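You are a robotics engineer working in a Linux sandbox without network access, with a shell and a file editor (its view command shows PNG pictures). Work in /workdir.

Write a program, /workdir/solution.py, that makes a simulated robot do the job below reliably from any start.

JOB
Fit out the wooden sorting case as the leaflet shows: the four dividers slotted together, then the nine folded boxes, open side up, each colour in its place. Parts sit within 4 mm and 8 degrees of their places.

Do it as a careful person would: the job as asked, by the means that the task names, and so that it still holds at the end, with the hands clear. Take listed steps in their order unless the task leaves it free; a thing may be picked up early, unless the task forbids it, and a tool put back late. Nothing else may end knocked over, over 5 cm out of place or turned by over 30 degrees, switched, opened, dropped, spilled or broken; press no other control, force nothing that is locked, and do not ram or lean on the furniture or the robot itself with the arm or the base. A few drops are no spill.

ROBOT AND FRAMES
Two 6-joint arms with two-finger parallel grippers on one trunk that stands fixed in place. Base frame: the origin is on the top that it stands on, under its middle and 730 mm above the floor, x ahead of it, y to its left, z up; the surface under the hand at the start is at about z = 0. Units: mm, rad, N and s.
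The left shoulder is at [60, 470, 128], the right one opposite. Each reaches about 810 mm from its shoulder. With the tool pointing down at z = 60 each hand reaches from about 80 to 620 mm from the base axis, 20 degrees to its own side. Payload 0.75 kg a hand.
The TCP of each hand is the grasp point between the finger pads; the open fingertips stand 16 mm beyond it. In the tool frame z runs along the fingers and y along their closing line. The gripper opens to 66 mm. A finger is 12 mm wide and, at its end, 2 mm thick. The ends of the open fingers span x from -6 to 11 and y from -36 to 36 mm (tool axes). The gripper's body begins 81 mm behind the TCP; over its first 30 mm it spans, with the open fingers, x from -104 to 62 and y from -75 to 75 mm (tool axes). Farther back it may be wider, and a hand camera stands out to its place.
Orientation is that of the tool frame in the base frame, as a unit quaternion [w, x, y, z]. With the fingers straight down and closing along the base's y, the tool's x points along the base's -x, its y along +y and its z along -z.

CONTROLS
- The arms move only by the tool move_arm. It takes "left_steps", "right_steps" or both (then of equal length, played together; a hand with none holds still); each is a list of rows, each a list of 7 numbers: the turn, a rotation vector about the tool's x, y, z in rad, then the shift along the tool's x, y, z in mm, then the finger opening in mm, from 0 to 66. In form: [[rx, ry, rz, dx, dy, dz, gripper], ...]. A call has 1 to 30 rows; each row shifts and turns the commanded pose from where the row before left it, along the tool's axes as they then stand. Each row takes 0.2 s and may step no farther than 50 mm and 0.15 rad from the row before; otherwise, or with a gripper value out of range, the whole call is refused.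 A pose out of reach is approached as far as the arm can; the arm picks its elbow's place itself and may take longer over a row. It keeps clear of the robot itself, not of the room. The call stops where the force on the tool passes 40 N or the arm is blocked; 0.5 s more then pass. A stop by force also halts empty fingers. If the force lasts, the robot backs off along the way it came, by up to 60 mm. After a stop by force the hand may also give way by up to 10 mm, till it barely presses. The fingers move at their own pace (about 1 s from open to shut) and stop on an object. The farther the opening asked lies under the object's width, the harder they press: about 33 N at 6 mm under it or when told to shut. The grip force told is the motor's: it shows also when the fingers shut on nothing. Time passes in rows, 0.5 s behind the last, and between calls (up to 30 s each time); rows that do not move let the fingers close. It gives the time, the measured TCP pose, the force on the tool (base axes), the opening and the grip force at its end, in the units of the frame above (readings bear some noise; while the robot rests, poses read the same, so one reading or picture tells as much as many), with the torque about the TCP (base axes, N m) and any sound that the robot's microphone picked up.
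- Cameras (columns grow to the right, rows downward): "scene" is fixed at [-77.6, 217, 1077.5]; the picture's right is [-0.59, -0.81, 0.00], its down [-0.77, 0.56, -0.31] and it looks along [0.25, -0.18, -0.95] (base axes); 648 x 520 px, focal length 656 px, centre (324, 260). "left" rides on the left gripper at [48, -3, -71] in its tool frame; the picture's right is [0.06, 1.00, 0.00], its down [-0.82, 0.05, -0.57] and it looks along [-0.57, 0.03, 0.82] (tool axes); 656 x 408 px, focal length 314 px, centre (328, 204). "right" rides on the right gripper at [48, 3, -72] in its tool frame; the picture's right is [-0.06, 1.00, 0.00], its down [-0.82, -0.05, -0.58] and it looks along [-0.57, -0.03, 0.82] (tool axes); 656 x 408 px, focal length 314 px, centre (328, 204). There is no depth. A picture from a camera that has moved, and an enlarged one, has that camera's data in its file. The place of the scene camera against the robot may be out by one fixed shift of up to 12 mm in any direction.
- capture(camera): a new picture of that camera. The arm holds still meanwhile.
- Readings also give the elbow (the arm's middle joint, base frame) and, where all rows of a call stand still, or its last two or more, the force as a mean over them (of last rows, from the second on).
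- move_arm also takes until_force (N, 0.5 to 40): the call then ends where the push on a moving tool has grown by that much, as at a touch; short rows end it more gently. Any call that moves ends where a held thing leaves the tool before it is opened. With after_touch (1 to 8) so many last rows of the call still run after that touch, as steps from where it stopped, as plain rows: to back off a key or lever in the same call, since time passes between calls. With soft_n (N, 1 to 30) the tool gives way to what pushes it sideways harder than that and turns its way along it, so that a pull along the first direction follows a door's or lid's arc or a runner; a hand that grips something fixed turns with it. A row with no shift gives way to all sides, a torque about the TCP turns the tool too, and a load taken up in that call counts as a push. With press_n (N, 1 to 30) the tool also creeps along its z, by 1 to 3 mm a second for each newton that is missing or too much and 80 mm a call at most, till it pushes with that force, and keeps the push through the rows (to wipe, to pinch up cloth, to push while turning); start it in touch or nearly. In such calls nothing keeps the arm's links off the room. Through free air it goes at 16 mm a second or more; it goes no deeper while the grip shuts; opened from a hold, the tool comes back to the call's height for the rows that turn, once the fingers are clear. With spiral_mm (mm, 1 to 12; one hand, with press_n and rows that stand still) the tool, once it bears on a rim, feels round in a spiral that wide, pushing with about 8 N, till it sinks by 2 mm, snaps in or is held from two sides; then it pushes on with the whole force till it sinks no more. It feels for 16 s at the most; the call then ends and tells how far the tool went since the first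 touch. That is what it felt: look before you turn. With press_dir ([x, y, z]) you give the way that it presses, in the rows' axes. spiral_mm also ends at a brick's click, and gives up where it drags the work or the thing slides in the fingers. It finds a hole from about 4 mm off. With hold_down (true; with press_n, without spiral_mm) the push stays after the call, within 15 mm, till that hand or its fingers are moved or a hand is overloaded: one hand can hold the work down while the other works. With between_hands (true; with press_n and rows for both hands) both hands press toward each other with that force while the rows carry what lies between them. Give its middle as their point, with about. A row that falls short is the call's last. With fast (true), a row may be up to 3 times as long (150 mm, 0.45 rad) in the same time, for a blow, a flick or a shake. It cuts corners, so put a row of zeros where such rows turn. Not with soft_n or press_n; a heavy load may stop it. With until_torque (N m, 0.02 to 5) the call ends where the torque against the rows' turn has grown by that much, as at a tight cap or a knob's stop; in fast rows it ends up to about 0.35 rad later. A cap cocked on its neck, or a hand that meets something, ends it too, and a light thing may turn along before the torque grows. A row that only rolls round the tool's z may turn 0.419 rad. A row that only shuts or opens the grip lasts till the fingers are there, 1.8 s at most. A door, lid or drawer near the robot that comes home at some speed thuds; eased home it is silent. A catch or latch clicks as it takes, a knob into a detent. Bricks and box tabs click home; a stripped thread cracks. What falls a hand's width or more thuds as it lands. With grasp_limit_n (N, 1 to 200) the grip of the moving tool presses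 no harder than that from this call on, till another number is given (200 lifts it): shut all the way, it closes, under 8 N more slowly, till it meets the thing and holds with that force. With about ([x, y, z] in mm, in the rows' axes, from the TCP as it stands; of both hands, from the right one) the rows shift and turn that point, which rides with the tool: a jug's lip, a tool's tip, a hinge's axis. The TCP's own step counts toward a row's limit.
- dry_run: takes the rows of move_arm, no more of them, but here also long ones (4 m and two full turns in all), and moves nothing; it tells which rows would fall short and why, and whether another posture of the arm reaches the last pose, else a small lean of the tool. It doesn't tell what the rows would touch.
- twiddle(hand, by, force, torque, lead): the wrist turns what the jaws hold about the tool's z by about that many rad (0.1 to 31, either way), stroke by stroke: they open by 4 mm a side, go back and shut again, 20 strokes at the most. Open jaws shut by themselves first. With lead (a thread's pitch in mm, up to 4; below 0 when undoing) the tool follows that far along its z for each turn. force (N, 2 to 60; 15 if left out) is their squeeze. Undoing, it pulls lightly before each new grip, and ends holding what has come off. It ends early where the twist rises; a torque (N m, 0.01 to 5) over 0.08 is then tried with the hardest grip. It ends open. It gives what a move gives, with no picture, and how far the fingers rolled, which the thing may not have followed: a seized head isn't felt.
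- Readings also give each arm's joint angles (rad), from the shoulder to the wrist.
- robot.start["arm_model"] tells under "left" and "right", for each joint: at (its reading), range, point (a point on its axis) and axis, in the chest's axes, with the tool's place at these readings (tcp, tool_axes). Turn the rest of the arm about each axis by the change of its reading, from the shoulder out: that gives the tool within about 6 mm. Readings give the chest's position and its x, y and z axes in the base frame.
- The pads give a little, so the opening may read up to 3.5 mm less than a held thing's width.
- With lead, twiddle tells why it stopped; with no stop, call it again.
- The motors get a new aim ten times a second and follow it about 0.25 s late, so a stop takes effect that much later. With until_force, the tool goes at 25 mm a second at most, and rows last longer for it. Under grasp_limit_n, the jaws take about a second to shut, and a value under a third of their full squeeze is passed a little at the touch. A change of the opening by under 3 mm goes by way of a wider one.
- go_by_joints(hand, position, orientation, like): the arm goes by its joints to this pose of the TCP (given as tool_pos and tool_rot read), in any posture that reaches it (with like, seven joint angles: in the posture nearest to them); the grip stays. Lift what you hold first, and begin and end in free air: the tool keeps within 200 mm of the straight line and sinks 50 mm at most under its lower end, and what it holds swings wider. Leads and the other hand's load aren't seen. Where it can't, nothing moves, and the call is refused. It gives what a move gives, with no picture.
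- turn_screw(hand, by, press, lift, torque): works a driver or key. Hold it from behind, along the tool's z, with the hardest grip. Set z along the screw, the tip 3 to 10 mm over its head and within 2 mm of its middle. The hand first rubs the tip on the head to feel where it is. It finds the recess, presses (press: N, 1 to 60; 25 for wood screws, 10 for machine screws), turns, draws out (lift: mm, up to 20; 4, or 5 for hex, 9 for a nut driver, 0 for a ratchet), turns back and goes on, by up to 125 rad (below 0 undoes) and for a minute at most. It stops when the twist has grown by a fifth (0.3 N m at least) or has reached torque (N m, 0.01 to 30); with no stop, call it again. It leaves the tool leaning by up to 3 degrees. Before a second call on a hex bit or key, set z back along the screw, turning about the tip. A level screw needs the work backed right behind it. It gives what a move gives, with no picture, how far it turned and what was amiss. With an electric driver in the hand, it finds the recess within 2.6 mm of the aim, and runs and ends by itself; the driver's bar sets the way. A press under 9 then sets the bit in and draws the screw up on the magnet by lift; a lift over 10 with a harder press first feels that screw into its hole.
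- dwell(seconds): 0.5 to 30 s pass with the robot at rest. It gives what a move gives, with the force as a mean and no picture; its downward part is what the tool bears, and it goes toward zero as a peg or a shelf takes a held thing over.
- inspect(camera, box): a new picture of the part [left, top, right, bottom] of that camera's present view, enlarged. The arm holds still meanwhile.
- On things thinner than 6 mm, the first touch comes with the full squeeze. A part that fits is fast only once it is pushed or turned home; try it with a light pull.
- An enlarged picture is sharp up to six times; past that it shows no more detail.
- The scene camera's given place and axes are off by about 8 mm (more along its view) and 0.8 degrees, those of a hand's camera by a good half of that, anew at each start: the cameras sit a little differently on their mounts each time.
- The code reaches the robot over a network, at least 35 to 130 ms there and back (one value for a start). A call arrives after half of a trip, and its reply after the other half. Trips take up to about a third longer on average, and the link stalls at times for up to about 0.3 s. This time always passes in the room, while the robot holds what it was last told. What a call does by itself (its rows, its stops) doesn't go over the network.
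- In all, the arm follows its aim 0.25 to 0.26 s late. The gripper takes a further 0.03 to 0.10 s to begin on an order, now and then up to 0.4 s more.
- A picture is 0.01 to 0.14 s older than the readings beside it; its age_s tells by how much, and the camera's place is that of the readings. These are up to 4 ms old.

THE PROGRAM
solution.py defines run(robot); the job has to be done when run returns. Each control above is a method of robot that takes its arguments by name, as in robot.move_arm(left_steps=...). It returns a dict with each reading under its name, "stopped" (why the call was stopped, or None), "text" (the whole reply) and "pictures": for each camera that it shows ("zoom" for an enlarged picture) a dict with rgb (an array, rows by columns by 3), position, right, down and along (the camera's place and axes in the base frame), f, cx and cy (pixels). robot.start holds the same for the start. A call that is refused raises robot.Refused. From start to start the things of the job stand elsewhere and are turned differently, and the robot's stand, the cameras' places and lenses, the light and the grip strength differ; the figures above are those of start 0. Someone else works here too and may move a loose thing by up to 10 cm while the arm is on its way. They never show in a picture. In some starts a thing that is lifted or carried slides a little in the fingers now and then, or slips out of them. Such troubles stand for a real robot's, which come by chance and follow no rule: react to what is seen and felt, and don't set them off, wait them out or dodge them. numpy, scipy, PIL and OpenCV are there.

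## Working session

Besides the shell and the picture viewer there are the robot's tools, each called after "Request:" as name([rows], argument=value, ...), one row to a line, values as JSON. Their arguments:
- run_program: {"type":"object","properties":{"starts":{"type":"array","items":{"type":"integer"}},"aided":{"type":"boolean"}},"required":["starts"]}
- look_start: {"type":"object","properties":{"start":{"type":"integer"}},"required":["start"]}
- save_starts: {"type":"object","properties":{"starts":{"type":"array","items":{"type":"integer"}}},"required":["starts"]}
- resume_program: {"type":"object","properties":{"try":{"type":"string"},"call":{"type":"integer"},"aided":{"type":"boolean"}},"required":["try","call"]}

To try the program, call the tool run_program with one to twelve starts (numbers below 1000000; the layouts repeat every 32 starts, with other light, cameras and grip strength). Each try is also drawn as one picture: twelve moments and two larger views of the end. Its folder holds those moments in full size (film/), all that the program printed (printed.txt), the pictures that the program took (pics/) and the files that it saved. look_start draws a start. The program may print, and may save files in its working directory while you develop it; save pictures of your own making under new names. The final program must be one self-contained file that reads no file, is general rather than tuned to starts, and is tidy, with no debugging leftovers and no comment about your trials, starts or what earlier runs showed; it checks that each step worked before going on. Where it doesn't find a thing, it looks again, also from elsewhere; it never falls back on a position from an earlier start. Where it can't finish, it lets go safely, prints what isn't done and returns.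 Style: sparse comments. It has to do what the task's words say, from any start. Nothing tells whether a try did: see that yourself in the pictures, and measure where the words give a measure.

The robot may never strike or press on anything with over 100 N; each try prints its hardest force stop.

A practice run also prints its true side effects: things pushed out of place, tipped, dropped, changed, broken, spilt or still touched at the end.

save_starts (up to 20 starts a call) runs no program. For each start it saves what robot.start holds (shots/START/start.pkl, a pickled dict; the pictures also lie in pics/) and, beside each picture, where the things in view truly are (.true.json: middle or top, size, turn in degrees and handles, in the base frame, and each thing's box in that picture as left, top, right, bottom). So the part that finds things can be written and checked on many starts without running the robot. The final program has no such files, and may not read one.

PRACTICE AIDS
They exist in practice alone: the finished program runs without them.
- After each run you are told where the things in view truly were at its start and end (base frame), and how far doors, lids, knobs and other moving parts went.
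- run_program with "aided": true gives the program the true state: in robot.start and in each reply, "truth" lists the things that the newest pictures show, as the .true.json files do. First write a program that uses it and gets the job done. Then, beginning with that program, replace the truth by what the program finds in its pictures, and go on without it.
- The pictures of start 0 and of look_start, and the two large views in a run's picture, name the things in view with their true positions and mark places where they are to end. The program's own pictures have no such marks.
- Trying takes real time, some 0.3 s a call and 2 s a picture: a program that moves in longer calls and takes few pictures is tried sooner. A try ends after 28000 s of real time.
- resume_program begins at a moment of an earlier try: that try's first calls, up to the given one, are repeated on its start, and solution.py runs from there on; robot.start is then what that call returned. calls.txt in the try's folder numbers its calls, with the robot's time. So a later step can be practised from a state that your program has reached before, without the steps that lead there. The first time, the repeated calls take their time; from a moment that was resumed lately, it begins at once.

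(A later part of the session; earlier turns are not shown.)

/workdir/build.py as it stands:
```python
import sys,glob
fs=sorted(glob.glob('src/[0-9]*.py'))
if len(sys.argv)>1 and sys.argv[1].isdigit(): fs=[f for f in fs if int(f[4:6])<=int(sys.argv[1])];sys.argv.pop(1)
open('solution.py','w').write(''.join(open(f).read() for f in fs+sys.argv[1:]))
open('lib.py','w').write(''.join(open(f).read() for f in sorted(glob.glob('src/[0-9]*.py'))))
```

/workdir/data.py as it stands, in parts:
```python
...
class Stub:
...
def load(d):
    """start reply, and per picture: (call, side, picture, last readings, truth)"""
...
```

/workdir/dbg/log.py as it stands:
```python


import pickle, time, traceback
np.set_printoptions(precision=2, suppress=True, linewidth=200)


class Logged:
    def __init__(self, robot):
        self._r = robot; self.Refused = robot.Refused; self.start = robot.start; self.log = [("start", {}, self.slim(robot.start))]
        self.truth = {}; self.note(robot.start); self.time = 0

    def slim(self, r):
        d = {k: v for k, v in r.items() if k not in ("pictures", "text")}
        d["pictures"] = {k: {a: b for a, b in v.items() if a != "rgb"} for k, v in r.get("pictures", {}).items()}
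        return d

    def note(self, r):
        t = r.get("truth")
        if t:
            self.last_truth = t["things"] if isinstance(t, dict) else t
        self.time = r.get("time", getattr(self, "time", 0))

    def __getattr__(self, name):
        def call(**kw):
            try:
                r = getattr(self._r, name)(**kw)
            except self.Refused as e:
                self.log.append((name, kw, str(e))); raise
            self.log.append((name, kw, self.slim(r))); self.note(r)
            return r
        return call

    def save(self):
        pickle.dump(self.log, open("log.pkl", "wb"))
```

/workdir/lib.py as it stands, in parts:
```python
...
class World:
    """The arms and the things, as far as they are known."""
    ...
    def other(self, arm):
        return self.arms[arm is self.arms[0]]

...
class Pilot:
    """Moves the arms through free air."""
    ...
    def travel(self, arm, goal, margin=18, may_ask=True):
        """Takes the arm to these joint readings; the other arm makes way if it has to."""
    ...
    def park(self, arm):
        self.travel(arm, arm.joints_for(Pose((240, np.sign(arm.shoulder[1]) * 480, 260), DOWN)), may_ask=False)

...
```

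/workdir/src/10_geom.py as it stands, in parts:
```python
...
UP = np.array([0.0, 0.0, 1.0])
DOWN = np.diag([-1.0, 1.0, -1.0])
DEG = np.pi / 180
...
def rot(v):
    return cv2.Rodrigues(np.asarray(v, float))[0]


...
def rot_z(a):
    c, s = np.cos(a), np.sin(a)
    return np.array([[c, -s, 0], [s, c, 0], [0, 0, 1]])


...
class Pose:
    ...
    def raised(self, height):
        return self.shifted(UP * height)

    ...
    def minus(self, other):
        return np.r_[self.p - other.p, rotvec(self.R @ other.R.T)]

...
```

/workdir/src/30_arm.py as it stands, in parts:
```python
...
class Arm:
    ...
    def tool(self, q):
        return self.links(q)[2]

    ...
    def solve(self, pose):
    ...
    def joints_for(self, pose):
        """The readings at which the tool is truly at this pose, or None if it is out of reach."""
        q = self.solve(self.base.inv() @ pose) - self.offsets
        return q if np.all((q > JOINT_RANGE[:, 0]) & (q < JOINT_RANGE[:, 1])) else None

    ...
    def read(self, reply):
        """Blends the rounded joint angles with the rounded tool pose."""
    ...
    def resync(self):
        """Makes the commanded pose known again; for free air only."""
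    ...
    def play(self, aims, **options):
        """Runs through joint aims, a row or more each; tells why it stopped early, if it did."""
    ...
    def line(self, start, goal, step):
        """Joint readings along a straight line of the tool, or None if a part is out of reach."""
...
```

View /workdir/start0/pics/000_scene.png

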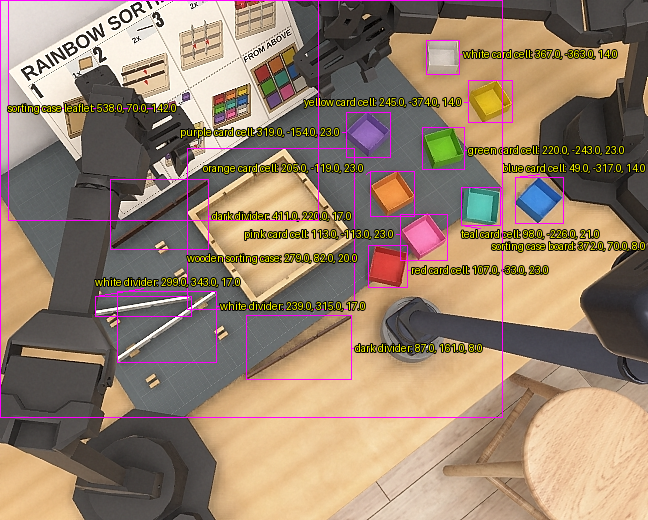

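```bash
cd /workdir && cat tab.py | head -30; python tab.py | cut -c1-260 | head -70; ls runs | tail -8; cat runs/012_start0/printed.txt; cat runs/012_start5/printed.txt
```

```text
import json,pickle,numpy as np
np.set_printoptions(precision=2,suppress=True)
for s in range(32):
    th={}
    for c in ('scene','left','right'):
        for t in json.load(open(f'shots/{s}/pics/000_{c}.true.json'))['things']:
            th[(t['name'],tuple(t['centre']))]=t
    d=pickle.load(open(f'shots/{s}/start.pkl','rb'));p=d['pictures']['scene']
    print('==',s,p['position'],p['f'],d['arm_model']['left']['point'][1],d['arm_model']['right']['point'][1])
    o=[]
    for t in th.values():
        n=t['name'].replace(' card cell','').replace(' divider','D').replace('sorting case ','').replace('wooden sorting case','case')
        o.append(f"{n}({t['centre'][0]:.0f},{t['centre'][1]:.0f},{t['centre'][2]:.0f};{t['yaw']:.0f}"+(f" T{t['tilt']}" if t['tilt'] else '')+")"+(str(t['size']) if n in('case',) and t['size']!=[200,200,22] else ''))
    print(' '.join(o))
== 0 [ -77.6  217.  1077.5] 656.3 [60.0, 470.0, 0.0] [60.0, -470.0, 0.0]
case(279,82,20;-90) darkD(87,161,8;-96) darkD(411,220,17;92) whiteD(239,315,17;-90) whiteD(299,343,17;63) red(107,-33,23;-49) orange(205,-119,23;-95) yellow(245,-374,14;-10) green(220,-243,23;-109) teal(98,-226,21;136 T13) blue(49,-317,14;-82) purple(319,-154,
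== 1 [-646.6 1432.3 1532.8] 714.3 [60.0, 470.0, 0.0] [60.0, -470.0, 0.0]
case(274,41,20;-89) darkD(129,180,17;-99) darkD(290,274,17;-89) whiteD(313,252,17;-91) whiteD(198,315,17;82) red(318,-226,23;-131) orange(458,-312,23;-98) yellow(111,-100,23;-180) green(378,-401,14;-31) teal(241,-340,20;-175 T14) blue(121,-9,23;-161) purple(33
== 2 [-196.    48.4 1440.1] 714.3 [60.0, 470.0, 0.0] [60.0, -470.0, 0.0]
case(317,106,20;-87) darkD(109,330,15;32 T5) darkD(347,393,17;99) whiteD(248,390,17;-82) whiteD(385,342,17;-87) red(465,-327,14;-55) orange(499,-150,23;180) yellow(302,-169,23;-122) green(390,-140,23;128) teal(143,-236,20;38 T10) blue(318,-57,23;-85) purple(40
== 3 [-179.5 -243.7 1434.7] 714.3 [60.0, 470.0, 0.0] [60.0, -470.0, 0.0]
case(238,-27,20;-5) darkD(279,312,17;-110) darkD(389,206,17;-86) whiteD(441,246,17;78) whiteD(143,271,9;-70 T100) red(436,-446,14;64) orange(146,-301,21;152 T13) yellow(148,-216,21;66 T13) green(399,-316,23;96) teal(315,-470,14;-19) blue(323,-180,23;-88) purpl
== 4 [  50.3  138.6 1080.6] 562.4 [60.0, 470.0, 0.0] [60.0, -470.0, 0.0]
case(308,96,20;-90) darkD(170,242,17;79) darkD(391,427,17;140) whiteD(231,353,17;-83) whiteD(441,109,17;-88) red(113,-110,19;26 T9) orange(379,-162,23;-64) yellow(374,-239,23;-1) green(227,-242,23;174) teal(475,-182,23;85) blue(153,45,23;13) purple(425,-77,23;
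== 5 [  -0.8  182.  1178.8] 582.8 [60.0, 470.0, 0.0] [60.0, -470.0, 0.0]
case(270,-12,20;-4) darkD(192,272,17;-146) darkD(352,240,17;71) whiteD(289,215,17;-90) whiteD(461,299,17;-105) red(310,-358,23;-109) orange(413,-272,23;-59) yellow(209,-284,23;-6) green(504,-449,14;16) teal(130,-232,19;161 T9) blue(437,31,23;-139) purple(397,-
== 6 [  -6.4  -52.9 1047.4] 567.2 [60.0, 470.0, 0.0] [60.0, -470.0, 0.0]
case(277,57,20;-90) darkD(84,260,15;150 T5) darkD(299,290,17;-90) whiteD(239,290,17;-90) whiteD(429,338,17;15) red(230,-234,23;-9) orange(372,-398,14;-116) yellow(167,-159,23;87) green(323,-218,23;52) teal(247,-425,14;116) blue(91,-133,21;81 T15) purple(336,-1
== 7 [-58.2 602.  932.8] 549.5 [60.0, 470.0, 0.0] [60.0, -470.0, 0.0]
case(353,-13,20;-88) darkD(347,201,17;179) darkD(113,213,9;127 T95) whiteD(147,34,17;-98) whiteD(408,317,17;67) red(311,-243,23;-86) orange(482,-429,14;-47) yellow(168,-112,23;-175) green(197,-256,23;128) teal(371,-465,14;81) blue(310,-159,23;-87) purple(398,-
== 8 [ -71.5  191.5 1057.4] 629.0 [60.0, 470.0, 0.0] [60.0, -470.0, 0.0]
case(328,2,20;-91) darkD(132,200,15;1 T4) darkD(304,224,17;177) whiteD(469,284,17;-155) whiteD(174,318,17;100) red(214,-227,23;-144) orange(402,-329,23;-95) yellow(305,-468,14;149) green(392,-250,23;177) teal(75,-303,14;75) blue(493,-302,23;-76) purple(415,-15
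== 9 [  25.9  102.7 1122. ] 663.1 [60.0, 470.0, 0.0] [60.0, -470.0, 0.0]
case(341,-5,20;173) darkD(204,288,17;-135) darkD(410,385,17;-93) whiteD(289,315,17;-90) whiteD(447,359,17;96) red(502,-246,23;-78) orange(360,-253,23;73) yellow(177,58,23;-107) green(411,-164,23;-87) teal(266,-165,23;-114) blue(146,-209,21;73 T13) purple(494,-
== 10 [-232.7   40.7 1366.5] 714.3 [60.0, 470.0, 0.0] [60.0, -470.0, 0.0]
case(367,76,20;0) darkD(197,270,17;-67) darkD(324,302,17;-83) whiteD(291,313,17;-90) whiteD(451,380,17;133) red(251,-93,23;148) orange(478,-184,23;-91) yellow(406,-103,23;-167) green(182,44,23;23) teal(149,-117,21;-170 T15) blue(139,-197,20;111 T11) purple(305
== 11 [-196.6  233.3 1401.2] 714.3 [60.0, 470.0, 0.0] [60.0, -470.0, 0.0]
case(249,32,20;-13) darkD(147,303,17;-107) darkD(15,245,8;-91) whiteD(239,265,17;-90) whiteD(417,335,17;99) red(308,-428,14;-48) orange(388,-296,23;69) yellow(292,-210,23;-161) green(407,-417,14;-133) teal(209,-223,23;18) blue(272,-130,23;-88) purple(375,-189,
== 12 [-109.   297.3 1396. ] 714.3 [60.0, 470.0, 0.0] [60.0, -470.0, 0.0]
case(329,82,20;-90) darkD(163,211,17;-171) darkD(349,315,17;-90) whiteD(289,315,17;-90) whiteD(178,372,17;-103) red(164,-148,23;12) orange(409,-162,23;93) yellow(250,-141,23;75) green(226,-297,20;28 T12) teal(376,-69,23;-88) blue(148,-32,21;80 T16) purple(494,
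== 13 [ -88.7  -41.6 1404.2] 714.3 [60.0, 470.0, 0.0] [60.0, -470.0, 0.0]
case(331,85,20;-90) darkD(412,376,17;90) darkD(328,364,17;87) whiteD(291,318,17;-90) whiteD(192,283,17;-99) red(169,-348,14;116) orange(398,-174,23;-13) yellow(129,-152,19;28 T9) green(167,-238,23;-98) teal(248,-145,23;-51) blue(164,97,23;-14) purple(311,-375,
== 14 [-130.8  328.1 1429.9] 714.3 [60.0, 470.0, 0.0] [60.0, -470.0, 0.0]
case(313,91,20;-92) darkD(221,327,17;-92) darkD(122,262,14;-60 T7) whiteD(316,381,17;92) whiteD(463,389,17;-72) red(372,-95,23;74) orange(158,-281,20;180 T15) yellow(213,-67,23;-90) green(463,-189,23;60) teal(106,-165,19;-124 T9) blue(195,-354,14;8) purple(393
== 15 [-173.7  119.  1415.7] 714.3 [60.0, 470.0, 0.0] [60.0, -470.0, 0.0]
case(321,99,20;-88) darkD(198,297,17;92) darkD(228,408,17;-79) whiteD(123,281,15;-119 T4) whiteD(442,353,17;-19) red(513,-229,23;-177) orange(365,-147,23;-165) yellow(280,-63,23;-155) green(240,-289,19;164 T11) teal(158,26,23;-71) blue(277,-143,23;180) purple(
== 16 [-139.2  233.4 1416. ] 714.3 [60.0, 470.0, 0.0] [60.0, -470.0, 0.0]
case(319,90,20;-89) darkD(263,312,17;-109) darkD(364,411,17;-93) whiteD(109,275,2;-101 T90) whiteD(394,325,17;-89) red(124,-94,19;57 T9) orange(334,-343,14;124) yellow(304,-165,23;177) green(499,-265,23;-58) teal(409,-133,23;-124) blue(494,-185,23;-171) purple
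== 17 [-164.1  166.5 1053.7] 651.5 [60.0, 470.0, 0.0] [60.0, -470.0, 0.0]
case(313,102,20;-89) darkD(356,418,17;-94) darkD(331,335,17;-89) whiteD(158,141,17;-114) whiteD(391,336,17;-89) red(226,-137,23;27) orange(122,-234,19;-3 T11) yellow(172,-17,23;-95) green(398,-143,23;-86) teal(253,-294,19;137 T8) blue(308,-60,23;-87) purple(46
== 18 [ -11.7  124.6 1073.2] 456.1 [60.0, 470.0, 0.0] [60.0, -470.0, 0.0]
case(323,-14,20;-90) darkD(176,225,17;-22) darkD(343,219,17;-90) whiteD(213,313,17;-161) whiteD(443,275,17;-82) red(144,-185,22;128 T14) orange(504,-295,23;-13) yellow(157,31,23;85) green(237,-436,14;-1) teal(128,-262,19;-179 T12) blue(427,-344,23;-72) purple(
== 19 [-173.1  -92.5 1024.6] 574.3 [60.0, 470.0, 0.0] [60.0, -470.0, 0.0]
case(260,46,20;-94) darkD(258,341,17;83) darkD(406,210,17;80) whiteD(218,327,17;90) whiteD(314,311,17;65) red(112,45,23;89) orange(364,-335,21;-88 T17) yellow(83,159,21;160 T13) green(347,-254,23;-104) teal(161,-255,23;-11) blue(178,-149,23;-73) purple(330,-12
== 20 [-308.3  847.4 1535.4] 714.3 [60.0, 470.0, 0.0] [60.0, -470.0, 0.0]
case(320,87,20;-90) darkD(219,319,17;-90) darkD(339,320,17;-90) whiteD(447,391,17;158) whiteD(88,210,8;-57) red(170,57,23;-80) orange(148,-64,23;24) yellow(239,-348,14;-111) green(413,-171,23;179) teal(280,-234,23;76) blue(132,-169,20;174 T13) purple(188,-247,
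== 21 [ -47.1  171.9 1080.4] 546.0 [60.0, 470.0, 0.0] [60.0, -470.0, 0.0]
case(360,77,20;-179) darkD(168,88,17;108) darkD(349,315,17;-90) whiteD(207,346,17;-148) whiteD(388,394,17;-100) red(238,-214,23;-74) orange(400,-346,14;123) yellow(406,-162,23;21) green(491,-299,20;-59 T11) teal(184,-302,20;-109 T11) blue(156,-218,23;22) purpl
== 22 [ -93.4   43.5 1118.4] 575.5 [60.0, 470.0, 0.0] [60.0, -470.0, 0.0]
case(318,-11,20;-90) darkD(163,276,17;-34) darkD(339,222,17;-90) whiteD(182,20,17;-98) whiteD(426,234,17;81) red(51,-164,14;-56) orange(199,-269,23;-173) yellow(155,-144,23;53) green(384,-452,14;-12) teal(100,-317,14;-2) blue(307,-233,23;43) purple(265,-486,14
== 23 [ -25.   385.3 1121.3] 558.2 [60.0, 470.0, 0.0] [60.0, -470.0, 0.0]
case(309,205,20;-92) darkD(197,507,17;-63) darkD(336,438,17;-92) whiteD(294,505,17;-102) whiteD(441,476,17;36) red(402,-45,23;-154) orange(268,-234,14;148) yellow(177,59,23;38) green(478,-136,23;58) teal(75,-175,14;-91) blue(240,-36,23;9) purple(385,41,23;-89)
== 24 [-88.6   6.5 626.8] 305.8 [60.0, 470.0, 0.0] [60.0, -470.0, 0.0]
case(186,34,20;91) darkD(114,258,17;-106) darkD(278,260,17;-89) whiteD(243,335,17;86) whiteD(201,310,17;92) red(276,-243,23;9) orange(182,-334,23;119) yellow(352,-209,23;-14) green(346,-55,23;-73) teal(433,-258,23;-166) blue(430,-345,21;-114 T13) purple(246,-1
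== 25 [  41.8  215.9 1120.2] 568.9 [60.0, 470.0, 0.0] [60.0, -470.0, 0.0]
case(241,186,20;174) darkD(202,520,17;101) darkD(324,477,17;77) whiteD(284,428,17;-89) whiteD(434,453,17;-88) red(136,-100,19;171 T11) orange(273,-252,14;-167) yellow(234,33,23;-87) green(480,-144,23;-145) teal(179,-250,14;-111) blue(331,-48,23;-111) purple(43
== 26 [ -38.5  152.  1070.9] 555.1 [60.0, 470.0, 0.0] [60.0, -470.0, 0.0]
case(327,52,20;-90) darkD(249,321,17;91) darkD(345,285,17;-90) whiteD(175,265,17;-105) whiteD(405,285,17;-90) red(396,-302,23;-132) orange(405,-409,14;-156) yellow(145,18,21;-81 T15) green(322,-210,23;47) teal(196,-274,23;-97) blue(358,-97,23;57) purple(215,-1
== 27 [-120.    24.8 1082.3] 695.7 [60.0, 470.0, 0.0] [60.0, -470.0, 0.0]
case(329,82,20;-90) darkD(169,303,17;33) darkD(349,315,17;-90) whiteD(237,208,17;-178) whiteD(468,330,17;-91) red(343,-170,23;-27) orange(428,-212,23;106) yellow(190,-75,23;-113) green(228,-354,14;-45) teal(143,-229,20;-169 T13) blue(442,-91,23;47) purple(172,
== 28 [  23.3  148.2 1147.7] 581.6 [60.0, 470.0, 0.0] [60.0, -470.0, 0.0]
case(315,96,20;-92) darkD(224,333,17;-92) darkD(308,421,17;89) whiteD(284,331,17;-92) whiteD(404,326,17;-92) red(261,-78,23;139) orange(45,-251,14;-43) yellow(158,-66,23;2) green(206,-332,14;120) teal(174,-180,23;20) blue(460,-269,23;-43) purple(173,149,23;87)
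== 29 [-153.1   25.3 1473.3] 714.3 [60.0, 470.0, 0.0] [60.0, -470.0, 0.0]
case(330,194,20;-96) darkD(206,482,17;-66) darkD(455,479,17;-91) whiteD(283,442,17;-92) whiteD(403,437,17;-92) red(434,-250,14;-57) orange(225,-257,14;-166) yellow(304,-15,23;41) green(120,-44,21;-169 T15) teal(107,-145,19;-170 T14) blue(165,292,23;158) purple
== 30 [ -30.9 -114.  1108.6] 714.3 [60.0, 470.0, 0.0] [60.0, -470.0, 0.0]
case(300,58,20;-89) darkD(246,377,17;-111) darkD(318,291,17;-89) whiteD(99,210,14;-122 T7) whiteD(378,292,17;-89) red(250,-175,23;157) orange(369,-391,14;99) yellow(132,-133,23;170) green(116,-278,20;-14 T12) teal(466,-256,23;-28) blue(127,77,23;151) purple(39
== 31 [-343.5 1248.2 1168.8] 714.3 [60.0, 470.0, 0.0] [60.0, -470.0, 0.0]
case(280,-18,20;-90) darkD(135,274,17;93) darkD(330,257,17;105) whiteD(415,169,17;93) whiteD(239,215,17;65) red(111,-183,23;-77) orange(399,-415,19;-49 T8) yellow(206,-184,23;1) green(442,-314,23;-177) teal(263,-444,14;-104) blue(113,50,23;153) purple(298,-227
010_start0
010_start3
011_start0
011_start16
011_start3
011_start7
012_start0
012_start5
True 74.7 [281.92  83.28   9.  ] 90.31277135521734 [] 10
picked left 3.5 103.8 [ 4.38  0.   15.82] [-180.      0.      0.15]
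  pred [-96.95  -0.84  30.95] [96.05 -1.62 29.73]
28 True 0.84 [-96.73  -2.15  32.61] [96.22 -2.58 28.13] roll -2.9 w 3.5 [0.09 0.2  0.21]
  pred [-96.67  -0.    19.28] [96.33 -0.07 19.27]
19 True 0.86 [-96.69   0.25  19.31] [96.31 -0.02 19.35] roll -0.2 w 3.5 [0.08 0.21 0.21]
  pred [-96.45   0.34  18.38] [96.55 -0.4  18.22]
18 True 0.86 [-96.35  -0.06  18.33] [96.65 -0.5  18.21] roll -0.2 w 3.5 [0.08 0.2  0.2 ]
w 4.9
open 0.89 [-96.68  -0.24  -0.06] [96.32  0.51  0.62] roll -2.6
end 0.87 [-96.59  -0.74  -0.57] [96.4   0.5   0.65] roll -2.7
Traceback (most recent call last):
  File "solution.py", line 1567, in run
    plan = h.pick(s, lambda: h.plan(s, s.pose, upright_grasps(), T(), w.arms)); arm = plan.arm; o = w.other(arm)
  File "solution.py", line 1443, in pick
    arm = plan.arm
          ^^^^^^^^
AttributeError: 'NoneType' object has no attribute 'arm'

True 76.3 [271.14 -10.81   9.  ] 176.16849841817074 [] 9
picked left 3.5 107.4 [ 5.23  0.   16.25] [-180.     -0.      0.23]
  pred [-95.62   1.14  26.07] [97.38  1.66 26.21]
28 True 0.55 [-95.88   4.23  27.5 ] [96.99  0.74 21.24] roll 3.5 w 3.5 [0.43 0.2  0.32]
  pred [-96.47   0.67  17.55] [96.53  0.66 18.08]
19 True 0.80 [-95.4   -0.6   23.96] [97.4   2.42 15.61] roll -0.3 w 3.5 [0.14 0.17 0.23]
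  pred [-97.34  -1.72  20.67] [95.66 -0.84 21.17]
18 True 0.83 [-97.11  -2.14  21.13] [95.88 -0.15 20.93] roll -0.5 w 3.5 [0.14 0.17 0.24]
  pred [-95.39  -1.21  16.5 ] [97.61 -1.24 17.12]
18 True 0.83 [-95.27  -1.48  16.31] [97.73 -0.89 16.45] roll -0.3 w 3.5 [0.13 0.18 0.26]
  pred [-96.02   0.86  17.46] [96.98  0.55 17.5 ]
18 True 0.83 [-95.9    0.77  17.75] [97.1   0.42 17.46] roll 0.0 w 3.5 [0.14 0.18 0.25]
w 5.1
open 0.83 [-96.46   0.53  -0.3 ] [95.99  0.32 14.21] roll 1.9
  sweep 0.9084960331140586
  sweep 1.3680869072659758
  sweep -0.7092376009882141
swept 0.87 [-96.52  -0.16   0.91] [96.48  0.16 -0.29] roll 2.7
end 0.84 [-96.72   0.13   0.57] [96.28 -0.21  0.25] roll 2.8
picked left 3.5 170.7 [ 4.32  0.   15.72] [-180.     -0.     -0.12]
  pred [-96.93   0.11  27.19] [96.07 -1.2  27.45]
28 True 0.88 [-95.66   0.64  29.82] [97.34  0.39 29.8 ] roll 2.3 w 3.5 [0.3  0.14 0.21]
  pred [-96.84  -0.43  19.05] [96.16 -0.29 19.64]
19 True 0.83 [-96.55  -0.5   19.25] [96.45 -0.02 19.34] roll 0.3 w 3.5 [0.33 0.17 0.25]
  pred [-96.92  -2.35  22.13] [96.08 -1.89 22.35]
18 True 0.85 [-96.88  -2.14  22.29] [96.12 -2.02 21.91] roll -0.6 w 3.5 [0.3  0.15 0.2 ]
  pred [-95.73  -0.46  19.85] [97.27  0.23 20.34]
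18 True 0.85 [-95.88  -0.65  20.12] [97.11  0.54 20.28] roll -0.1 w 3.5 [0.32 0.17 0.24]
  pred [-96.61   2.14  13.8 ] [96.38  1.5  13.06]
18 True 0.87 [-96.7    2.75  15.15] [96.26  0.86 11.71] roll 0.3 w 3.5 [0.33 0.17 0.25]
w 6.1
open 0.79 [-96.68  -0.34   0.87] [96.32 -0.14  0.64] roll 2.1
end 0.77 [-96.73   0.21   0.01] [96.26  1.11 -1.17] roll 2.2
done 214.3
```

```bash
cd /workdir && cat > ex/lagcheck.py <<'E'
import sys; sys.path.insert(0,'.')
from data import *
d=sys.argv[1]
log=pickle.load(open(d+'/log.pkl','rb'))
w=World(Stub(log[0][2]))
aim={}
for i,(n,kw,r) in enumerate(log):
    if isinstance(r,str) or 'left_width' not in r: continue
    for a in w.arms: a.read(r)
    for a in w.arms:
        if n=='go_by_joints' and kw['hand']==a.side:
            ww,x,y,z=kw['orientation']; aim[a.side]=Pose(kw['position'],Rotation.from_quat([x,y,z,ww]).as_matrix())
        rows=kw.get(a.side+'_steps')
        if n=='move_arm' and rows:
            for row in rows: aim[a.side]=aim[a.side]@Pose(row[3:6],rot(row[:3]))
            qa=a.solve(aim[a.side])
            if a.side=='left' and r['time']>float(sys.argv[2]) and r['time']<float(sys.argv[3]):
                print(i,'%.1f'%r['time'],len(rows),'aim',(qa*1000).round().astype(int),'lag',((a.q-qa)*1000).round(1),'p',a.tool(a.q).p.round(1), 'F',r['left_wrist_force'])
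E
python ex/lagcheck.py runs/012_start5 95 215
```

```text
45 96.7 6 aim [-232 -195 2090 -521 1173  110] lag [ -1.1   4.4  -2.8   9.8   6.9 -10.7] p [337.4 311.5 160.9] F [0.4, -0.7, 4.1]
47 100.6 16 aim [-693   98 1886    9 1107 1213] lag [ 3.9  2.5 13.6 -7.1  6.4 -0.5] p [343.9 236.5  95.8] F [-7.7, 6.6, -0.1]
49 102.5 6 aim [-699  149 1975   22  940 1199] lag [ 3.5  5.6 -4.9  2.2  8.3  5.5] p [349.5 233.5  58.2] F [1.3, -0.1, 5.8]
50 104.2 6 aim [-699  198 2005   25  861 1193] lag [-1.9  3.4 -0.4  0.5  3.2 -4.8] p [348.4 231.7  32.8] F [1.6, -0.9, 4.8]
51 106.1 1 aim [-699  198 2005   25  861 1193] lag [-1.8  3.6  1.7  0.7  0.7 -1.5] p [348.2 232.   32.2] F [1.8, -2.2, 5.8]
52 107.4 4 aim [-697  111 1947   23 1010 1203] lag [-5.1 32.4 10.2  1.  -6.2 -6. ] p [344.  235.3  65.3] F [1.5, -0.7, -7.5]
53 110.2 11 aim [-1145   529  1260   -13  1336  2089] lag [ 0.4  9.5 12.4  1.3 -2.8 -2.7] p [263.1  17.7  84.1] F [-5.8, 13.9, -2.3]
54 112.0 6 aim [-1145   550  1300   -13  1275  2090] lag [-2.5  5.2 -1.8  8.5  5.6  2.9] p [264.   15.5  68.3] F [1.3, -1.8, 3.7]
56 116.5 6 aim [-1141   550  1300   -17  1276  2090] lag [ 0.1 10.  -2.8  7.3  2.4  2.7] p [266.1  15.6  66.3] F [1.4, -3.1, 3.5]
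57 118.3 6 aim [-1142   545  1300   -18  1279  2091] lag [-0.9 14.3 -1.9  6.   5.1  0.9] p [264.4  16.7  66.1] F [1.0, -0.7, 1.7]
58 120.0 6 aim [-1141   541  1299   -17  1277  2093] lag [ 1.5 14.2  4.8  7.4 -0.6  0.2] p [266.5  17.3  66.7] F [2.0, -5.2, 3.0]
60 121.9 6 aim [-1144   503  1384   -18  1160  2071] lag [ 3.1 11.4  2.9  4.   4.2  6.3] p [265.3  16.1  63.2] F [-0.6, 2.5, 1.4]
61 123.7 6 aim [-1146   506  1386   -14  1155  2065] lag [ 2.3 10.5 -9.8  3.  10.5  7.3] p [265.8  13.2  65.5] F [1.2, -1.9, 4.1]
62 125.4 6 aim [-1145   507  1399   -13  1149  2064] lag [ 1.8  9.6 -4.1  5.9  4.8  5.9] p [265.4  16.4  60.1] F [0.3, -1.5, 4.3]
64 127.3 6 aim [-1165   499  1423    33  1118  2042] lag [  0.2  17.6 -11.1   4.5   9.5   3. ] p [262.8  14.9  55.5] F [2.2, -5.5, 3.9]
65 129.1 6 aim [-1164   491  1428    34  1115  2046] lag [ 3.3 14.9  0.3  3.6  2.   5.2] p [264.   17.9  56.1] F [3.0, -6.3, 2.1]
66 130.9 6 aim [-1167   494  1416    34  1123  2043] lag [ 0.9  8.7  0.9  3.  -0.1 -1.6] p [262.6  14.5  60.9] F [1.7, -3.4, 4.4]
68 132.7 6 aim [-1166   500  1417    39  1123  2053] lag [ 1.6  5.1  3.6  5.5 -1.7  4.4] p [263.8  16.1  58.9] F [1.1, -1.6, 5.0]
69 134.5 6 aim [-1167   502  1416    37  1124  2049] lag [ 3.4  2.8  6.9 -0.9  0.5  8.2] p [262.7  16.9  58.3] F [1.2, -0.8, 5.1]
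70 136.2 6 aim [-1169   506  1411    43  1122  2043] lag [ 3.4  7.8  3.   1.5 -3.4  7.3] p [264.2  14.3  56.6] F [0.9, -2.8, 4.0]
72 138.1 6 aim [-1171   502  1412    45  1132  2044] lag [1.8 8.9 1.9 4.  2.4 6.9] p [262.4  16.2  58. ] F [1.2, -1.0, 3.5]
73 139.9 6 aim [-1170   501  1412    43  1128  2044] lag [1.9 8.9 2.6 3.8 1.2 2. ] p [262.8  15.8  58. ] F [0.8, 0.3, 4.1]
74 141.6 6 aim [-1170   501  1412    43  1127  2047] lag [ 3.6  8.4  4.8  3.8 -1.1  6.9] p [263.6  16.2  57.7] F [0.1, 0.7, 2.5]
76 143.0 1 aim [-1170   501  1412    43  1127  2047] lag [ 3.5  8.7  5.   3.8 -1.2  6.9] p [263.5  16.2  57.6] F [-1.8, 5.2, 2.1]
78 144.5 4 aim [-1170   511  1423    43  1106  2046] lag [1.8 7.2 0.4 3.5 6.  6.6] p [262.8  15.7  51.5] F [-0.5, 2.6, 4.4]
79 145.8 4 aim [-1167   504  1436    43  1101  2048] lag [-0.4 14.4 -3.9  1.8  4.6  4.7] p [262.1  16.7  49.2] F [2.1, -3.8, 2.7]
80 147.6 6 aim [-1170   511  1415    45  1113  2045] lag [ 2.1  6.9 16.2 -0.5 -4.2  7.2] p [261.8  17.1  49.4] F [-5.9, 12.4, -0.5]
81 148.9 4 aim [-1170   511  1408    47  1116  2045] lag [ 2.3  7.7 14.1 -2.9 -4.3  6.8] p [262.7  15.   51.7] F [-5.2, 11.4, 0.7]
83 150.9 1 aim [-1170   511  1408    47  1116  2045] lag [ 2.3  7.9 13.2 -4.2 -2.5  7. ] p [262.5  15.   51.9] F [0.5, -2.6, 0.9]
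84 152.6 6 aim [-1167   436  1306    44  1292  2058] lag [-1.1 36.3 16.8  0.3 -8.5  2.2] p [261.7  18.4 101.9] F [0.9, -2.0, -6.2]
86 154.3 1 aim [-1167   436  1306    44  1292  2058] lag [-0.8 35.1 12.  -0.2 -3.4  2.8] p [261.9  18.2 103.9] F [0.8, -1.4, -5.8]
87 157.7 14 aim [-1119   147  1672    96  1810   554] lag [ -1.1  28.6  -2.1   3.7 -10.9   9.6] p [209.7 204.9 157.6] F [5.7, -10.8, -1.1]
89 160.2 9 aim [-1021  -305  2334     0  1090  1548] lag [-1.7 17.1 -2.5  7.   4.  -3.8] p [186.  266.   96.2] F [3.5, -8.5, 0.3]
91 162.2 6 aim [-1010  -223  2417   -17   916  1563] lag [-1.2  5.   0.3 -0.5 -2.6  3.4] p [185.9 263.5  57.8] F [0.7, -1.4, 4.6]
92 164.0 6 aim [-1006  -219  2420   -13   918  1566] lag [ 2.8  6.1 -1.1  4.4 -1.5  5.4] p [187.8 266.9  56.1] F [0.2, -1.4, 4.3]
93 165.8 6 aim [-1010  -220  2422   -18   917  1564] lag [ 3.9  4.9 -3.1  1.5  3.9  6.5] p [185.9 266.2  56.8] F [1.4, 0.5, 5.6]
94 167.5 6 aim [-1011  -153  2461   -16   808  1563] lag [ 4.5  6.8 -7.  -1.8  6.8  7.4] p [186.7 264.9  32.2] F [1.2, -0.9, 6.2]
95 169.4 1 aim [-1011  -153  2461   -16   808  1563] lag [-1.4  6.4  1.2  3.4 -3.8 -3.7] p [185.5 265.6  30.5] F [1.6, -1.9, 0.8]
96 170.7 4 aim [-1006  -270  2381   -17  1007  1572] lag [ 7.6 18.3 11.5 -1.6 -4.8  3.4] p [184.8 270.6  71.7] F [0.8, -1.6, -7.7]
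98 176.3 11 aim [-1199   762   849   -10  1518  2033] lag [  1.1   0.9  30.   -0.8 -14.9  -3.4] p [258.  -42.   82.8] F [-7.9, 18.0, -2.8]
99 178.0 6 aim [-1199   771   905   -10  1452  2033] lag [-0.4  7.2  0.1  7.5  3.2  4. ] p [259.7 -44.2  66.3] F [1.6, -3.1, 4.9]
100 179.8 6 aim [-1195   769   903   -15  1451  2035] lag [ 2.9  9.4 10.4  5.5 -3.4  6.5] p [262.  -43.   63.7] F [3.6, -6.2, 3.7]
102 184.3 6 aim [-1198   767   893   -13  1457  2032] lag [-0.2 12.2  0.7  5.7  3.7  6.1] p [259.8 -45.9  69.3] F [3.4, -4.7, 4.1]
103 186.1 6 aim [-1195   764   902   -13  1450  2033] lag [ 4.  15.5  3.6  1.   0.2  2.5] p [262.3 -44.   65.3] F [3.8, -8.6, 1.6]
104 187.8 6 aim [-1200   761   899    -9  1454  2036] lag [ 2.  19.  -0.6  3.2  2.4  7.1] p [260.7 -45.2  67.3] F [4.4, -8.6, 2.8]
106 189.7 6 aim [-1195   735   986   -25  1359  2045] lag [ 3.5 22.8 -6.4  3.7  9.6  5.5] p [260.5 -44.9  55.9] F [5.6, -12.2, 3.1]
107 191.5 6 aim [-1196   732   990   -26  1354  2045] lag [ 2.5 20.9  0.8  2.9  2.7  6.2] p [259.3 -45.1  55.3] F [4.8, -11.7, 1.9]
108 193.2 6 aim [-1195   731   988   -26  1356  2044] lag [ 0.8 20.6 -1.5  6.   4.1  2.6] p [259.5 -45.6  56.9] F [2.6, -6.6, 2.1]
110 195.1 6 aim [-1195   727   999   -27  1344  2047] lag [ 3.2 21.5  7.8  0.8 -1.6  0.9] p [259.2 -44.1  52.5] F [6.1, -14.1, 1.2]
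111 196.9 6 aim [-1197   726   990   -23  1350  2050] lag [ 2.3 15.6  4.3  5.7  3.1  7.6] p [260.1 -45.5  59.9] F [2.0, -6.4, 1.1]
112 198.6 6 aim [-1196   732   994   -28  1345  2044] lag [1.5 9.8 1.1 1.7 1.1 5.1] p [259.  -47.3  59.9] F [2.3, -4.0, 4.9]
114 200.5 6 aim [-1196   735  1002   -22  1341  2043] lag [0.2 7.2 3.1 3.7 3.2 1.7] p [258.9 -44.8  56.6] F [0.7, -1.9, 4.4]
115 202.2 6 aim [-1195   737  1001   -23  1340  2045] lag [-0.2  6.3  6.   5.4  0.5 -0.2] p [259.3 -44.9  55.7] F [1.7, -3.9, 4.2]
116 204.0 6 aim [-1194   738   999   -25  1341  2047] lag [ 0.6  5.4  0.5  6.4  4.6 -2.4] p [260.2 -45.5  57.8] F [1.5, -2.0, 4.5]
118 205.9 6 aim [-1195   739  1004   -25  1337  2053] lag [1.3 4.3 5.3 7.8 0.5 4. ] p [260.2 -44.8  54.9] F [2.2, -3.9, 4.4]
119 207.7 6 aim [-1196   740  1001   -26  1339  2049] lag [ 2.9  8.7 -0.3 -2.1  3.   3.9] p [259.1 -46.1  54.6] F [-1.3, 4.2, 2.5]
120 209.5 6 aim [-1197   738  1003   -21  1339  2048] lag [ 3.7 11.   9.3  1.  -1.4  7.9] p [259.7 -43.7  51.1] F [5.7, -12.0, 2.8]
122 211.7 1 aim [-1197   738  1003   -21  1339  2048] lag [ 3.8 11.   9.2 -0.1 -1.4  8.1] p [259.6 -43.8  51.1] F [-1.6, 3.5, -0.5]
124 212.6 1 aim [-1197   738  1003   -21  1339  2048] lag [ 4.1 10.9  9.2 -0.4 -1.4  8.2] p [259.7 -43.7  51.2] F [-1.7, 2.8, -0.4]
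125 214.3 6 aim [-1195   695   863   -20  1521  2047] lag [  2.3  29.6  35.4  -1.1 -21.    5.7] p [258.  -39.5  98. ] F [0.8, -2.4, -6.3]
```

```bash
cd /workdir && cat > dbg/exp2.py <<'E'


def run(robot):
    robot = Logged(robot)
    try:
        w = World(robot); p = Pilot(w)
        a = w.arms[0]; p.park(w.arms[1])
        S = {"A": ([.02,-.05,-.03,.03,.03,.03], (1,1,.5,.2,.07,0)),
             "B": ([.02,-.06,-.05,.03,.05,.03], (1,1,.6,.35,.2,.1,.04,0)),
             "C": ([.02,-.06,-.05,.03,.05,.03], (1,1,.8,.6,.4,.2,0)),
             "D": ([.02,-.06,-.05,.03,.05,.03], (1,1,.4,0)),
             "E": ([.02,-.06,-.05,.03,.05,.03], (1,1,1,.5,.25,.25,.25,.25,0))}
        for x, y, yaw in ((260, -45, 90), (330, 100, 90), (190, 266, 0), (420, 60, 90)):
            q = a.joints_for(Pose((x, y, 110), rot_z(yaw * DEG) @ DOWN))
            if q is None: q = a.joints_for(Pose((x, y, 110), rot_z(yaw * DEG + np.pi) @ DOWN))
            p.travel(a, q)
            for k, (B, sh) in S.items():
                Q, P = [], []
                for i in range(8):
                    qq = q + np.random.normal(size=6) * 0.002
                    a.play([qq + np.array(B) * s for s in sh]); Q.append(a.q - qq); P.append(a.tool(a.q).minus(a.tool(qq)))
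                Q, P = np.array(Q) * 1000, np.array(P)
                print(x, y, k, "lag", Q.mean(0).round(1), "sd", Q.std(0).round(1), "xyz sd", P[:, :3].std(0), "yaw*96 %.2f" % (P[:, 5].std() * 96))
        print("done", robot.time)
    except Exception:
        print(traceback.format_exc()[-900:])
    robot.save()
E
python build.py dbg/log.py dbg/exp2.py
```

```text
(no output)
```

Request:
run_program(starts=[0])

```text
start 0: the program ran to its end; ended at 339 s after 167 calls; force stops 0; side effects: none; picture: runs/013_start0/film.png
truly, at the start (base frame, mm): wooden sorting case middle [279.0, 82.0, 20.0], turned -90.0 degrees; dark divider middle [87.0, 161.0, 8.0], turned -96.0 degrees; dark divider middle [411.0, 220.0, 17.0], turned 92.0 degrees; white divider middle [239.0, 315.0, 17.0], turned -90.0 degrees; white divider middle [299.0, 343.0, 17.0], turned 63.0 degrees; red card cell middle [107.0, -33.0, 23.0], turned -49.0 degrees; orange card cell middle [205.0, -119.0, 23.0], turned -95.0 degrees; yellow card cell middle [245.0, -374.0, 14.0], turned -10.0 degrees; green card cell middle [220.0, -243.0, 23.0], turned -109.0 degrees; teal card cell middle [98.0, -226.0, 21.0], turned 136.0 degrees; blue card cell middle [49.0, -317.0, 14.0], turned -82.0 degrees; purple card cell middle [319.0, -154.0, 23.0], turned -80.0 degrees; pink card cell middle [113.0, -113.0, 23.0], turned -93.0 degrees; white card cell middle [367.0, -363.0, 14.0], turned 142.0 degrees; sorting case leaflet middle [538.0, 70.0, 142.0], turned -90.0 degrees; sorting case board middle [372.0, 70.0, 8.0], turned -90.0 degrees
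truly, at the end (base frame, mm): wooden sorting case middle [279.0, 82.0, 20.0], turned -90.0 degrees; dark divider middle [87.0, 161.0, 8.0], turned -96.0 degrees; dark divider middle [411.0, 220.0, 17.0], turned 92.0 degrees; white divider middle [239.0, 315.0, 17.0], turned -90.0 degrees; white divider middle [299.0, 343.0, 17.0], turned 63.0 degrees; red card cell middle [107.0, -33.0, 23.0], turned -49.0 degrees; orange card cell middle [205.0, -119.0, 23.0], turned -95.0 degrees; yellow card cell middle [245.0, -374.0, 14.0], turned -10.0 degrees; green card cell middle [220.0, -243.0, 23.0], turned -109.0 degrees; teal card cell middle [98.0, -226.0, 21.0], turned 136.0 degrees; blue card cell middle [49.0, -317.0, 14.0], turned -82.0 degrees; purple card cell middle [319.0, -154.0, 23.0], turned -80.0 degrees; pink card cell middle [113.0, -113.0, 23.0], turned -93.0 degrees; white card cell middle [367.0, -363.0, 14.0], turned 142.0 degrees; sorting case leaflet middle [538.0, 70.0, 142.0], turned -90.0 degrees; sorting case board middle [372.0, 70.0, 8.0], turned -90.0 degrees
260 -45 A lag [ 2.6  5.3  4.4  3.  -0.1  5. ] sd [1.8 4.6 7.8 1.8 4.4 1.1] xyz sd [0.56 0.73 0.67] yaw*96 0.12
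260 -45 B lag [ 3.6  1.4 14.3  1.7 -7.7  4.5] sd [1.  4.4 7.9 1.2 5.8 2.9] xyz sd [0.58 0.44 0.73] yaw*96 0.29
260 -45 C lag [  3.4  -3.   21.3   0.9 -10.1   3.9] sd [ 1.   5.4 10.1  2.3  5.8  3.2] xyz sd [0.6  0.76 0.82] yaw*96 0.31
260 -45 D lag [  1.8  -4.5  23.5   2.5 -11.5   3.4] sd [1.3 4.5 8.2 0.9 4.5 2.4] xyz sd [0.74 0.91 1.29] yaw*96 0.18
260 -45 E lag [  3.9  -2.9  20.4   1.5 -10.5   2.6] sd [1.2 5.  9.7 1.8 5.5 2.9] xyz sd [0.48 0.78 0.58] yaw*96 0.31
330 100 A lag [ 3.5  0.9 10.1  1.  -5.7  3.9] sd [1.6 1.4 3.4 0.9 2.5 2.2] xyz sd [0.84 0.38 0.81] yaw*96 0.18
330 100 B lag [ 3.7 -2.9 15.8  1.7 -9.6  2.8] sd [0.8 1.8 2.8 1.8 2.1 1.7] xyz sd [0.35 0.49 0.43] yaw*96 0.20
330 100 C lag [ 6.2 -1.1 11.8  1.8 -7.   4.9] sd [2.2 3.2 5.4 1.6 3.4 2.9] xyz sd [0.97 0.65 0.35] yaw*96 0.22
330 100 D lag [ 6.  -0.  10.7  2.5 -7.5  6. ] sd [1.8 3.2 4.3 2.  3.4 1.9] xyz sd [0.75 0.87 0.44] yaw*96 0.18
330 100 E lag [ 6.4 -0.2 10.1  2.1 -5.6  6.4] sd [1.8 3.1 5.2 1.6 3.5 2.6] xyz sd [0.68 1.05 0.71] yaw*96 0.23
190 266 A lag [ 5.6 -5.   8.5  2.5 -3.5  3.2] sd [2.9 1.6 1.7 2.1 2.6 4. ] xyz sd [0.54 0.4  0.52] yaw*96 0.21
190 266 B lag [ 3.6 -9.   9.4  1.9 -0.9  2.6] sd [2.3 1.3 2.1 1.7 2.8 3.2] xyz sd [0.65 0.49 0.41] yaw*96 0.26
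190 266 C lag [ 6.7 -8.   8.2  3.8 -0.3  3.7] sd [1.9 2.2 0.8 1.7 1.5 3.8] xyz sd [0.41 0.36 0.44] yaw*96 0.23
190 266 D lag [14.1 -8.2  9.4  1.6 -1.1 12.4] sd [2.2 2.8 2.4 1.5 3.3 3.9] xyz sd [0.29 0.63 0.6 ] yaw*96 0.22
190 266 E lag [ 9.3 -8.5  9.2  3.5 -1.5  5.1] sd [1.7 2.1 2.3 1.8 3.8 2.6] xyz sd [0.49 0.23 0.69] yaw*96 0.16
420 60 A lag [  7.2 -10.   29.4   3.3 -14.1   9. ] sd [1.  3.  3.4 1.7 2.7 1.6] xyz sd [0.41 0.41 1.15] yaw*96 0.11
420 60 B lag [  9.2  -8.1  28.9   2.  -13.9  10.3] sd [0.5 3.9 5.4 1.3 4.4 3.5] xyz sd [0.6  0.27 0.88] yaw*96 0.31
420 60 C lag [  9.6  -7.1  23.2   2.9 -10.2  10.5] sd [1.2 3.  6.7 1.4 4.2 1.7] xyz sd [0.73 0.46 0.78] yaw*96 0.20
420 60 D lag [  9.1  -8.9  26.5   3.1 -12.   11.3] sd [1.1 3.6 7.9 1.9 4.4 1.6] xyz sd [0.87 0.31 1.07] yaw*96 0.13
420 60 E lag [ 10.4  -9.7  26.4   3.1 -12.2   9.3] sd [1.  3.7 8.7 1.3 6.2 3.2] xyz sd [0.68 0.68 0.76] yaw*96 0.32
done 339.4
```

```bash
cd /workdir && cat > ex/lag2.py <<'E'
import sys; sys.path.insert(0,'.')
from data import *
d=sys.argv[1]
log=pickle.load(open(d+'/log.pkl','rb'))
w=World(Stub(log[0][2]))
aim={};R=[]
for i,(n,kw,r) in enumerate(log):
    if isinstance(r,str) or 'left_width' not in r: continue
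    for a in w.arms: a.read(r)
    a=w.arms[0]
    if n=='go_by_joints' and kw['hand']==a.side:
        ww,x,y,z=kw['orientation']; aim=Pose(kw['position'],Rotation.from_quat([x,y,z,ww]).as_matrix())
    rows=kw.get(a.side+'_steps')
    if n=='move_arm' and rows:
        for row in rows: aim=aim@Pose(row[3:6],rot(row[:3]))
        R.append(a.tool(a.q).minus(aim)*(1,1,1,1e3,1e3,1e3))
R=np.array(R);np.save('ex/R.npy',R)
print(R[1:25].round(1))
for k in (1,2,3,5,8,16,30): print(k,np.median(np.abs(R[k:]-R[:-k]),0)/.6745)
E
python ex/lag2.py runs/013_start0
```

```text
[[ 2.7  3.2 -3.6  5.8  2.9 -0.6]
 [ 1.   2.  -5.2 11.6  2.7 -2.6]
 [ 1.2  0.5 -4.4 12.   0.2 -2.9]
 [ 0.8  1.1 -3.5  9.9  0.9 -2.7]
 [ 1.7  1.8 -4.3  9.7  1.5 -2. ]
 [ 1.4  1.4 -5.3 12.3 -0.3 -3.5]
 [ 2.1  1.8 -3.5  8.4 -0.5 -0.4]
 [ 1.5  1.1 -4.3 10.5 -1.5 -4. ]
 [ 1.7  1.  -5.  10.7  1.6 -3.4]
 [ 2.3  2.5 -5.   7.4  1.4 -1.6]
 [ 2.2  2.2 -3.9  6.8  1.5 -3.4]
 [ 0.8  1.7 -5.8  7.6  3.8 -1.9]
 [ 2.7  2.2 -6.   6.8 -1.   4.9]
 [ 1.2  1.9 -4.7 11.6  1.4 -1.9]
 [ 1.7  2.3 -5.8  9.3  1.2 -2.7]
 [ 1.4  2.4 -4.2  3.9  0.3  3.5]
 [ 2.3  1.  -4.   5.6  2.4 -2.5]
 [ 1.2  2.  -5.4  7.8  6.3  4.7]
 [ 1.6  2.3 -4.3  8.8  0.4 -3.8]
 [ 1.1  3.1 -4.8  6.3  0.5 -3.1]
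 [ 0.2  3.1 -3.9  7.9  4.6  4.8]
 [ 0.6  3.1 -6.3 14.5  1.3 -3. ]
 [ 1.3  3.5 -3.8  7.4  2.6 -1.3]
 [ 1.   3.1 -5.4  5.6 -0.6  0.5]]
1 [0.95 0.72 1.24 2.82 3.01 3.63]
2 [0.96 0.89 1.22 2.97 2.93 3.21]
3 [1.03 0.87 1.18 2.46 3.23 3.29]
5 [1.17 0.95 1.22 3.2  3.06 3.71]
8 [1.26 0.98 1.21 3.05 3.16 3.45]
16 [1.45 1.17 1.69 3.62 2.96 3.6 ]
30 [1.69 1.62 2.81 5.35 3.88 4.01]
```

```bash
cd /workdir && cat > dbg/exp3.py <<'E'


def run(robot):
    robot = Logged(robot)
    try:
        w = World(robot); p = Pilot(w)
        B = np.array([0.02, -0.055, -0.04, 0.03, 0.04, 0.03])
        for a in w.arms:
            p.park(w.other(a)); s = np.sign(a.shoulder[1])
            for reach in (230, 330, 430, 540):
                pose = Pose(a.shoulder * (1, 1, 0) + reach * np.array([.5, -.866 * s, 0]) + UP * 85, rot_z(-s) @ DOWN)
                q = a.joints_for(pose); p.travel(a, q); E, U, D = [], [], []
                for i in range(4):
                    a.resync()
                    a.play([q + B * k for k in (1, 1, .5, .2, .07, 0)]); E.append(a.q - q)
                    path = a.line(pose, pose.raised(40), 6)
                    a.play(path); U.append(a.q - path[-1])
                    a.play(path[::-1][1:] + [q * .6 + path[0] * .4, q * .88 + path[0] * .12, q]); D.append(a.q - q)
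                print(a.side, reach, "eased", np.mean(E, 0) * 1e3, "up", np.mean(U, 0) * 1e3, "down", np.mean(D, 0) * 1e3)
        print("done", robot.time)
    except Exception:
        print(traceback.format_exc()[-900:])
    robot.save()
E
sed -i 's/precision=2, suppress/precision=1, suppress/' dbg/log.py; python build.py dbg/log.py dbg/exp3.py
```

```text
(no output)
```

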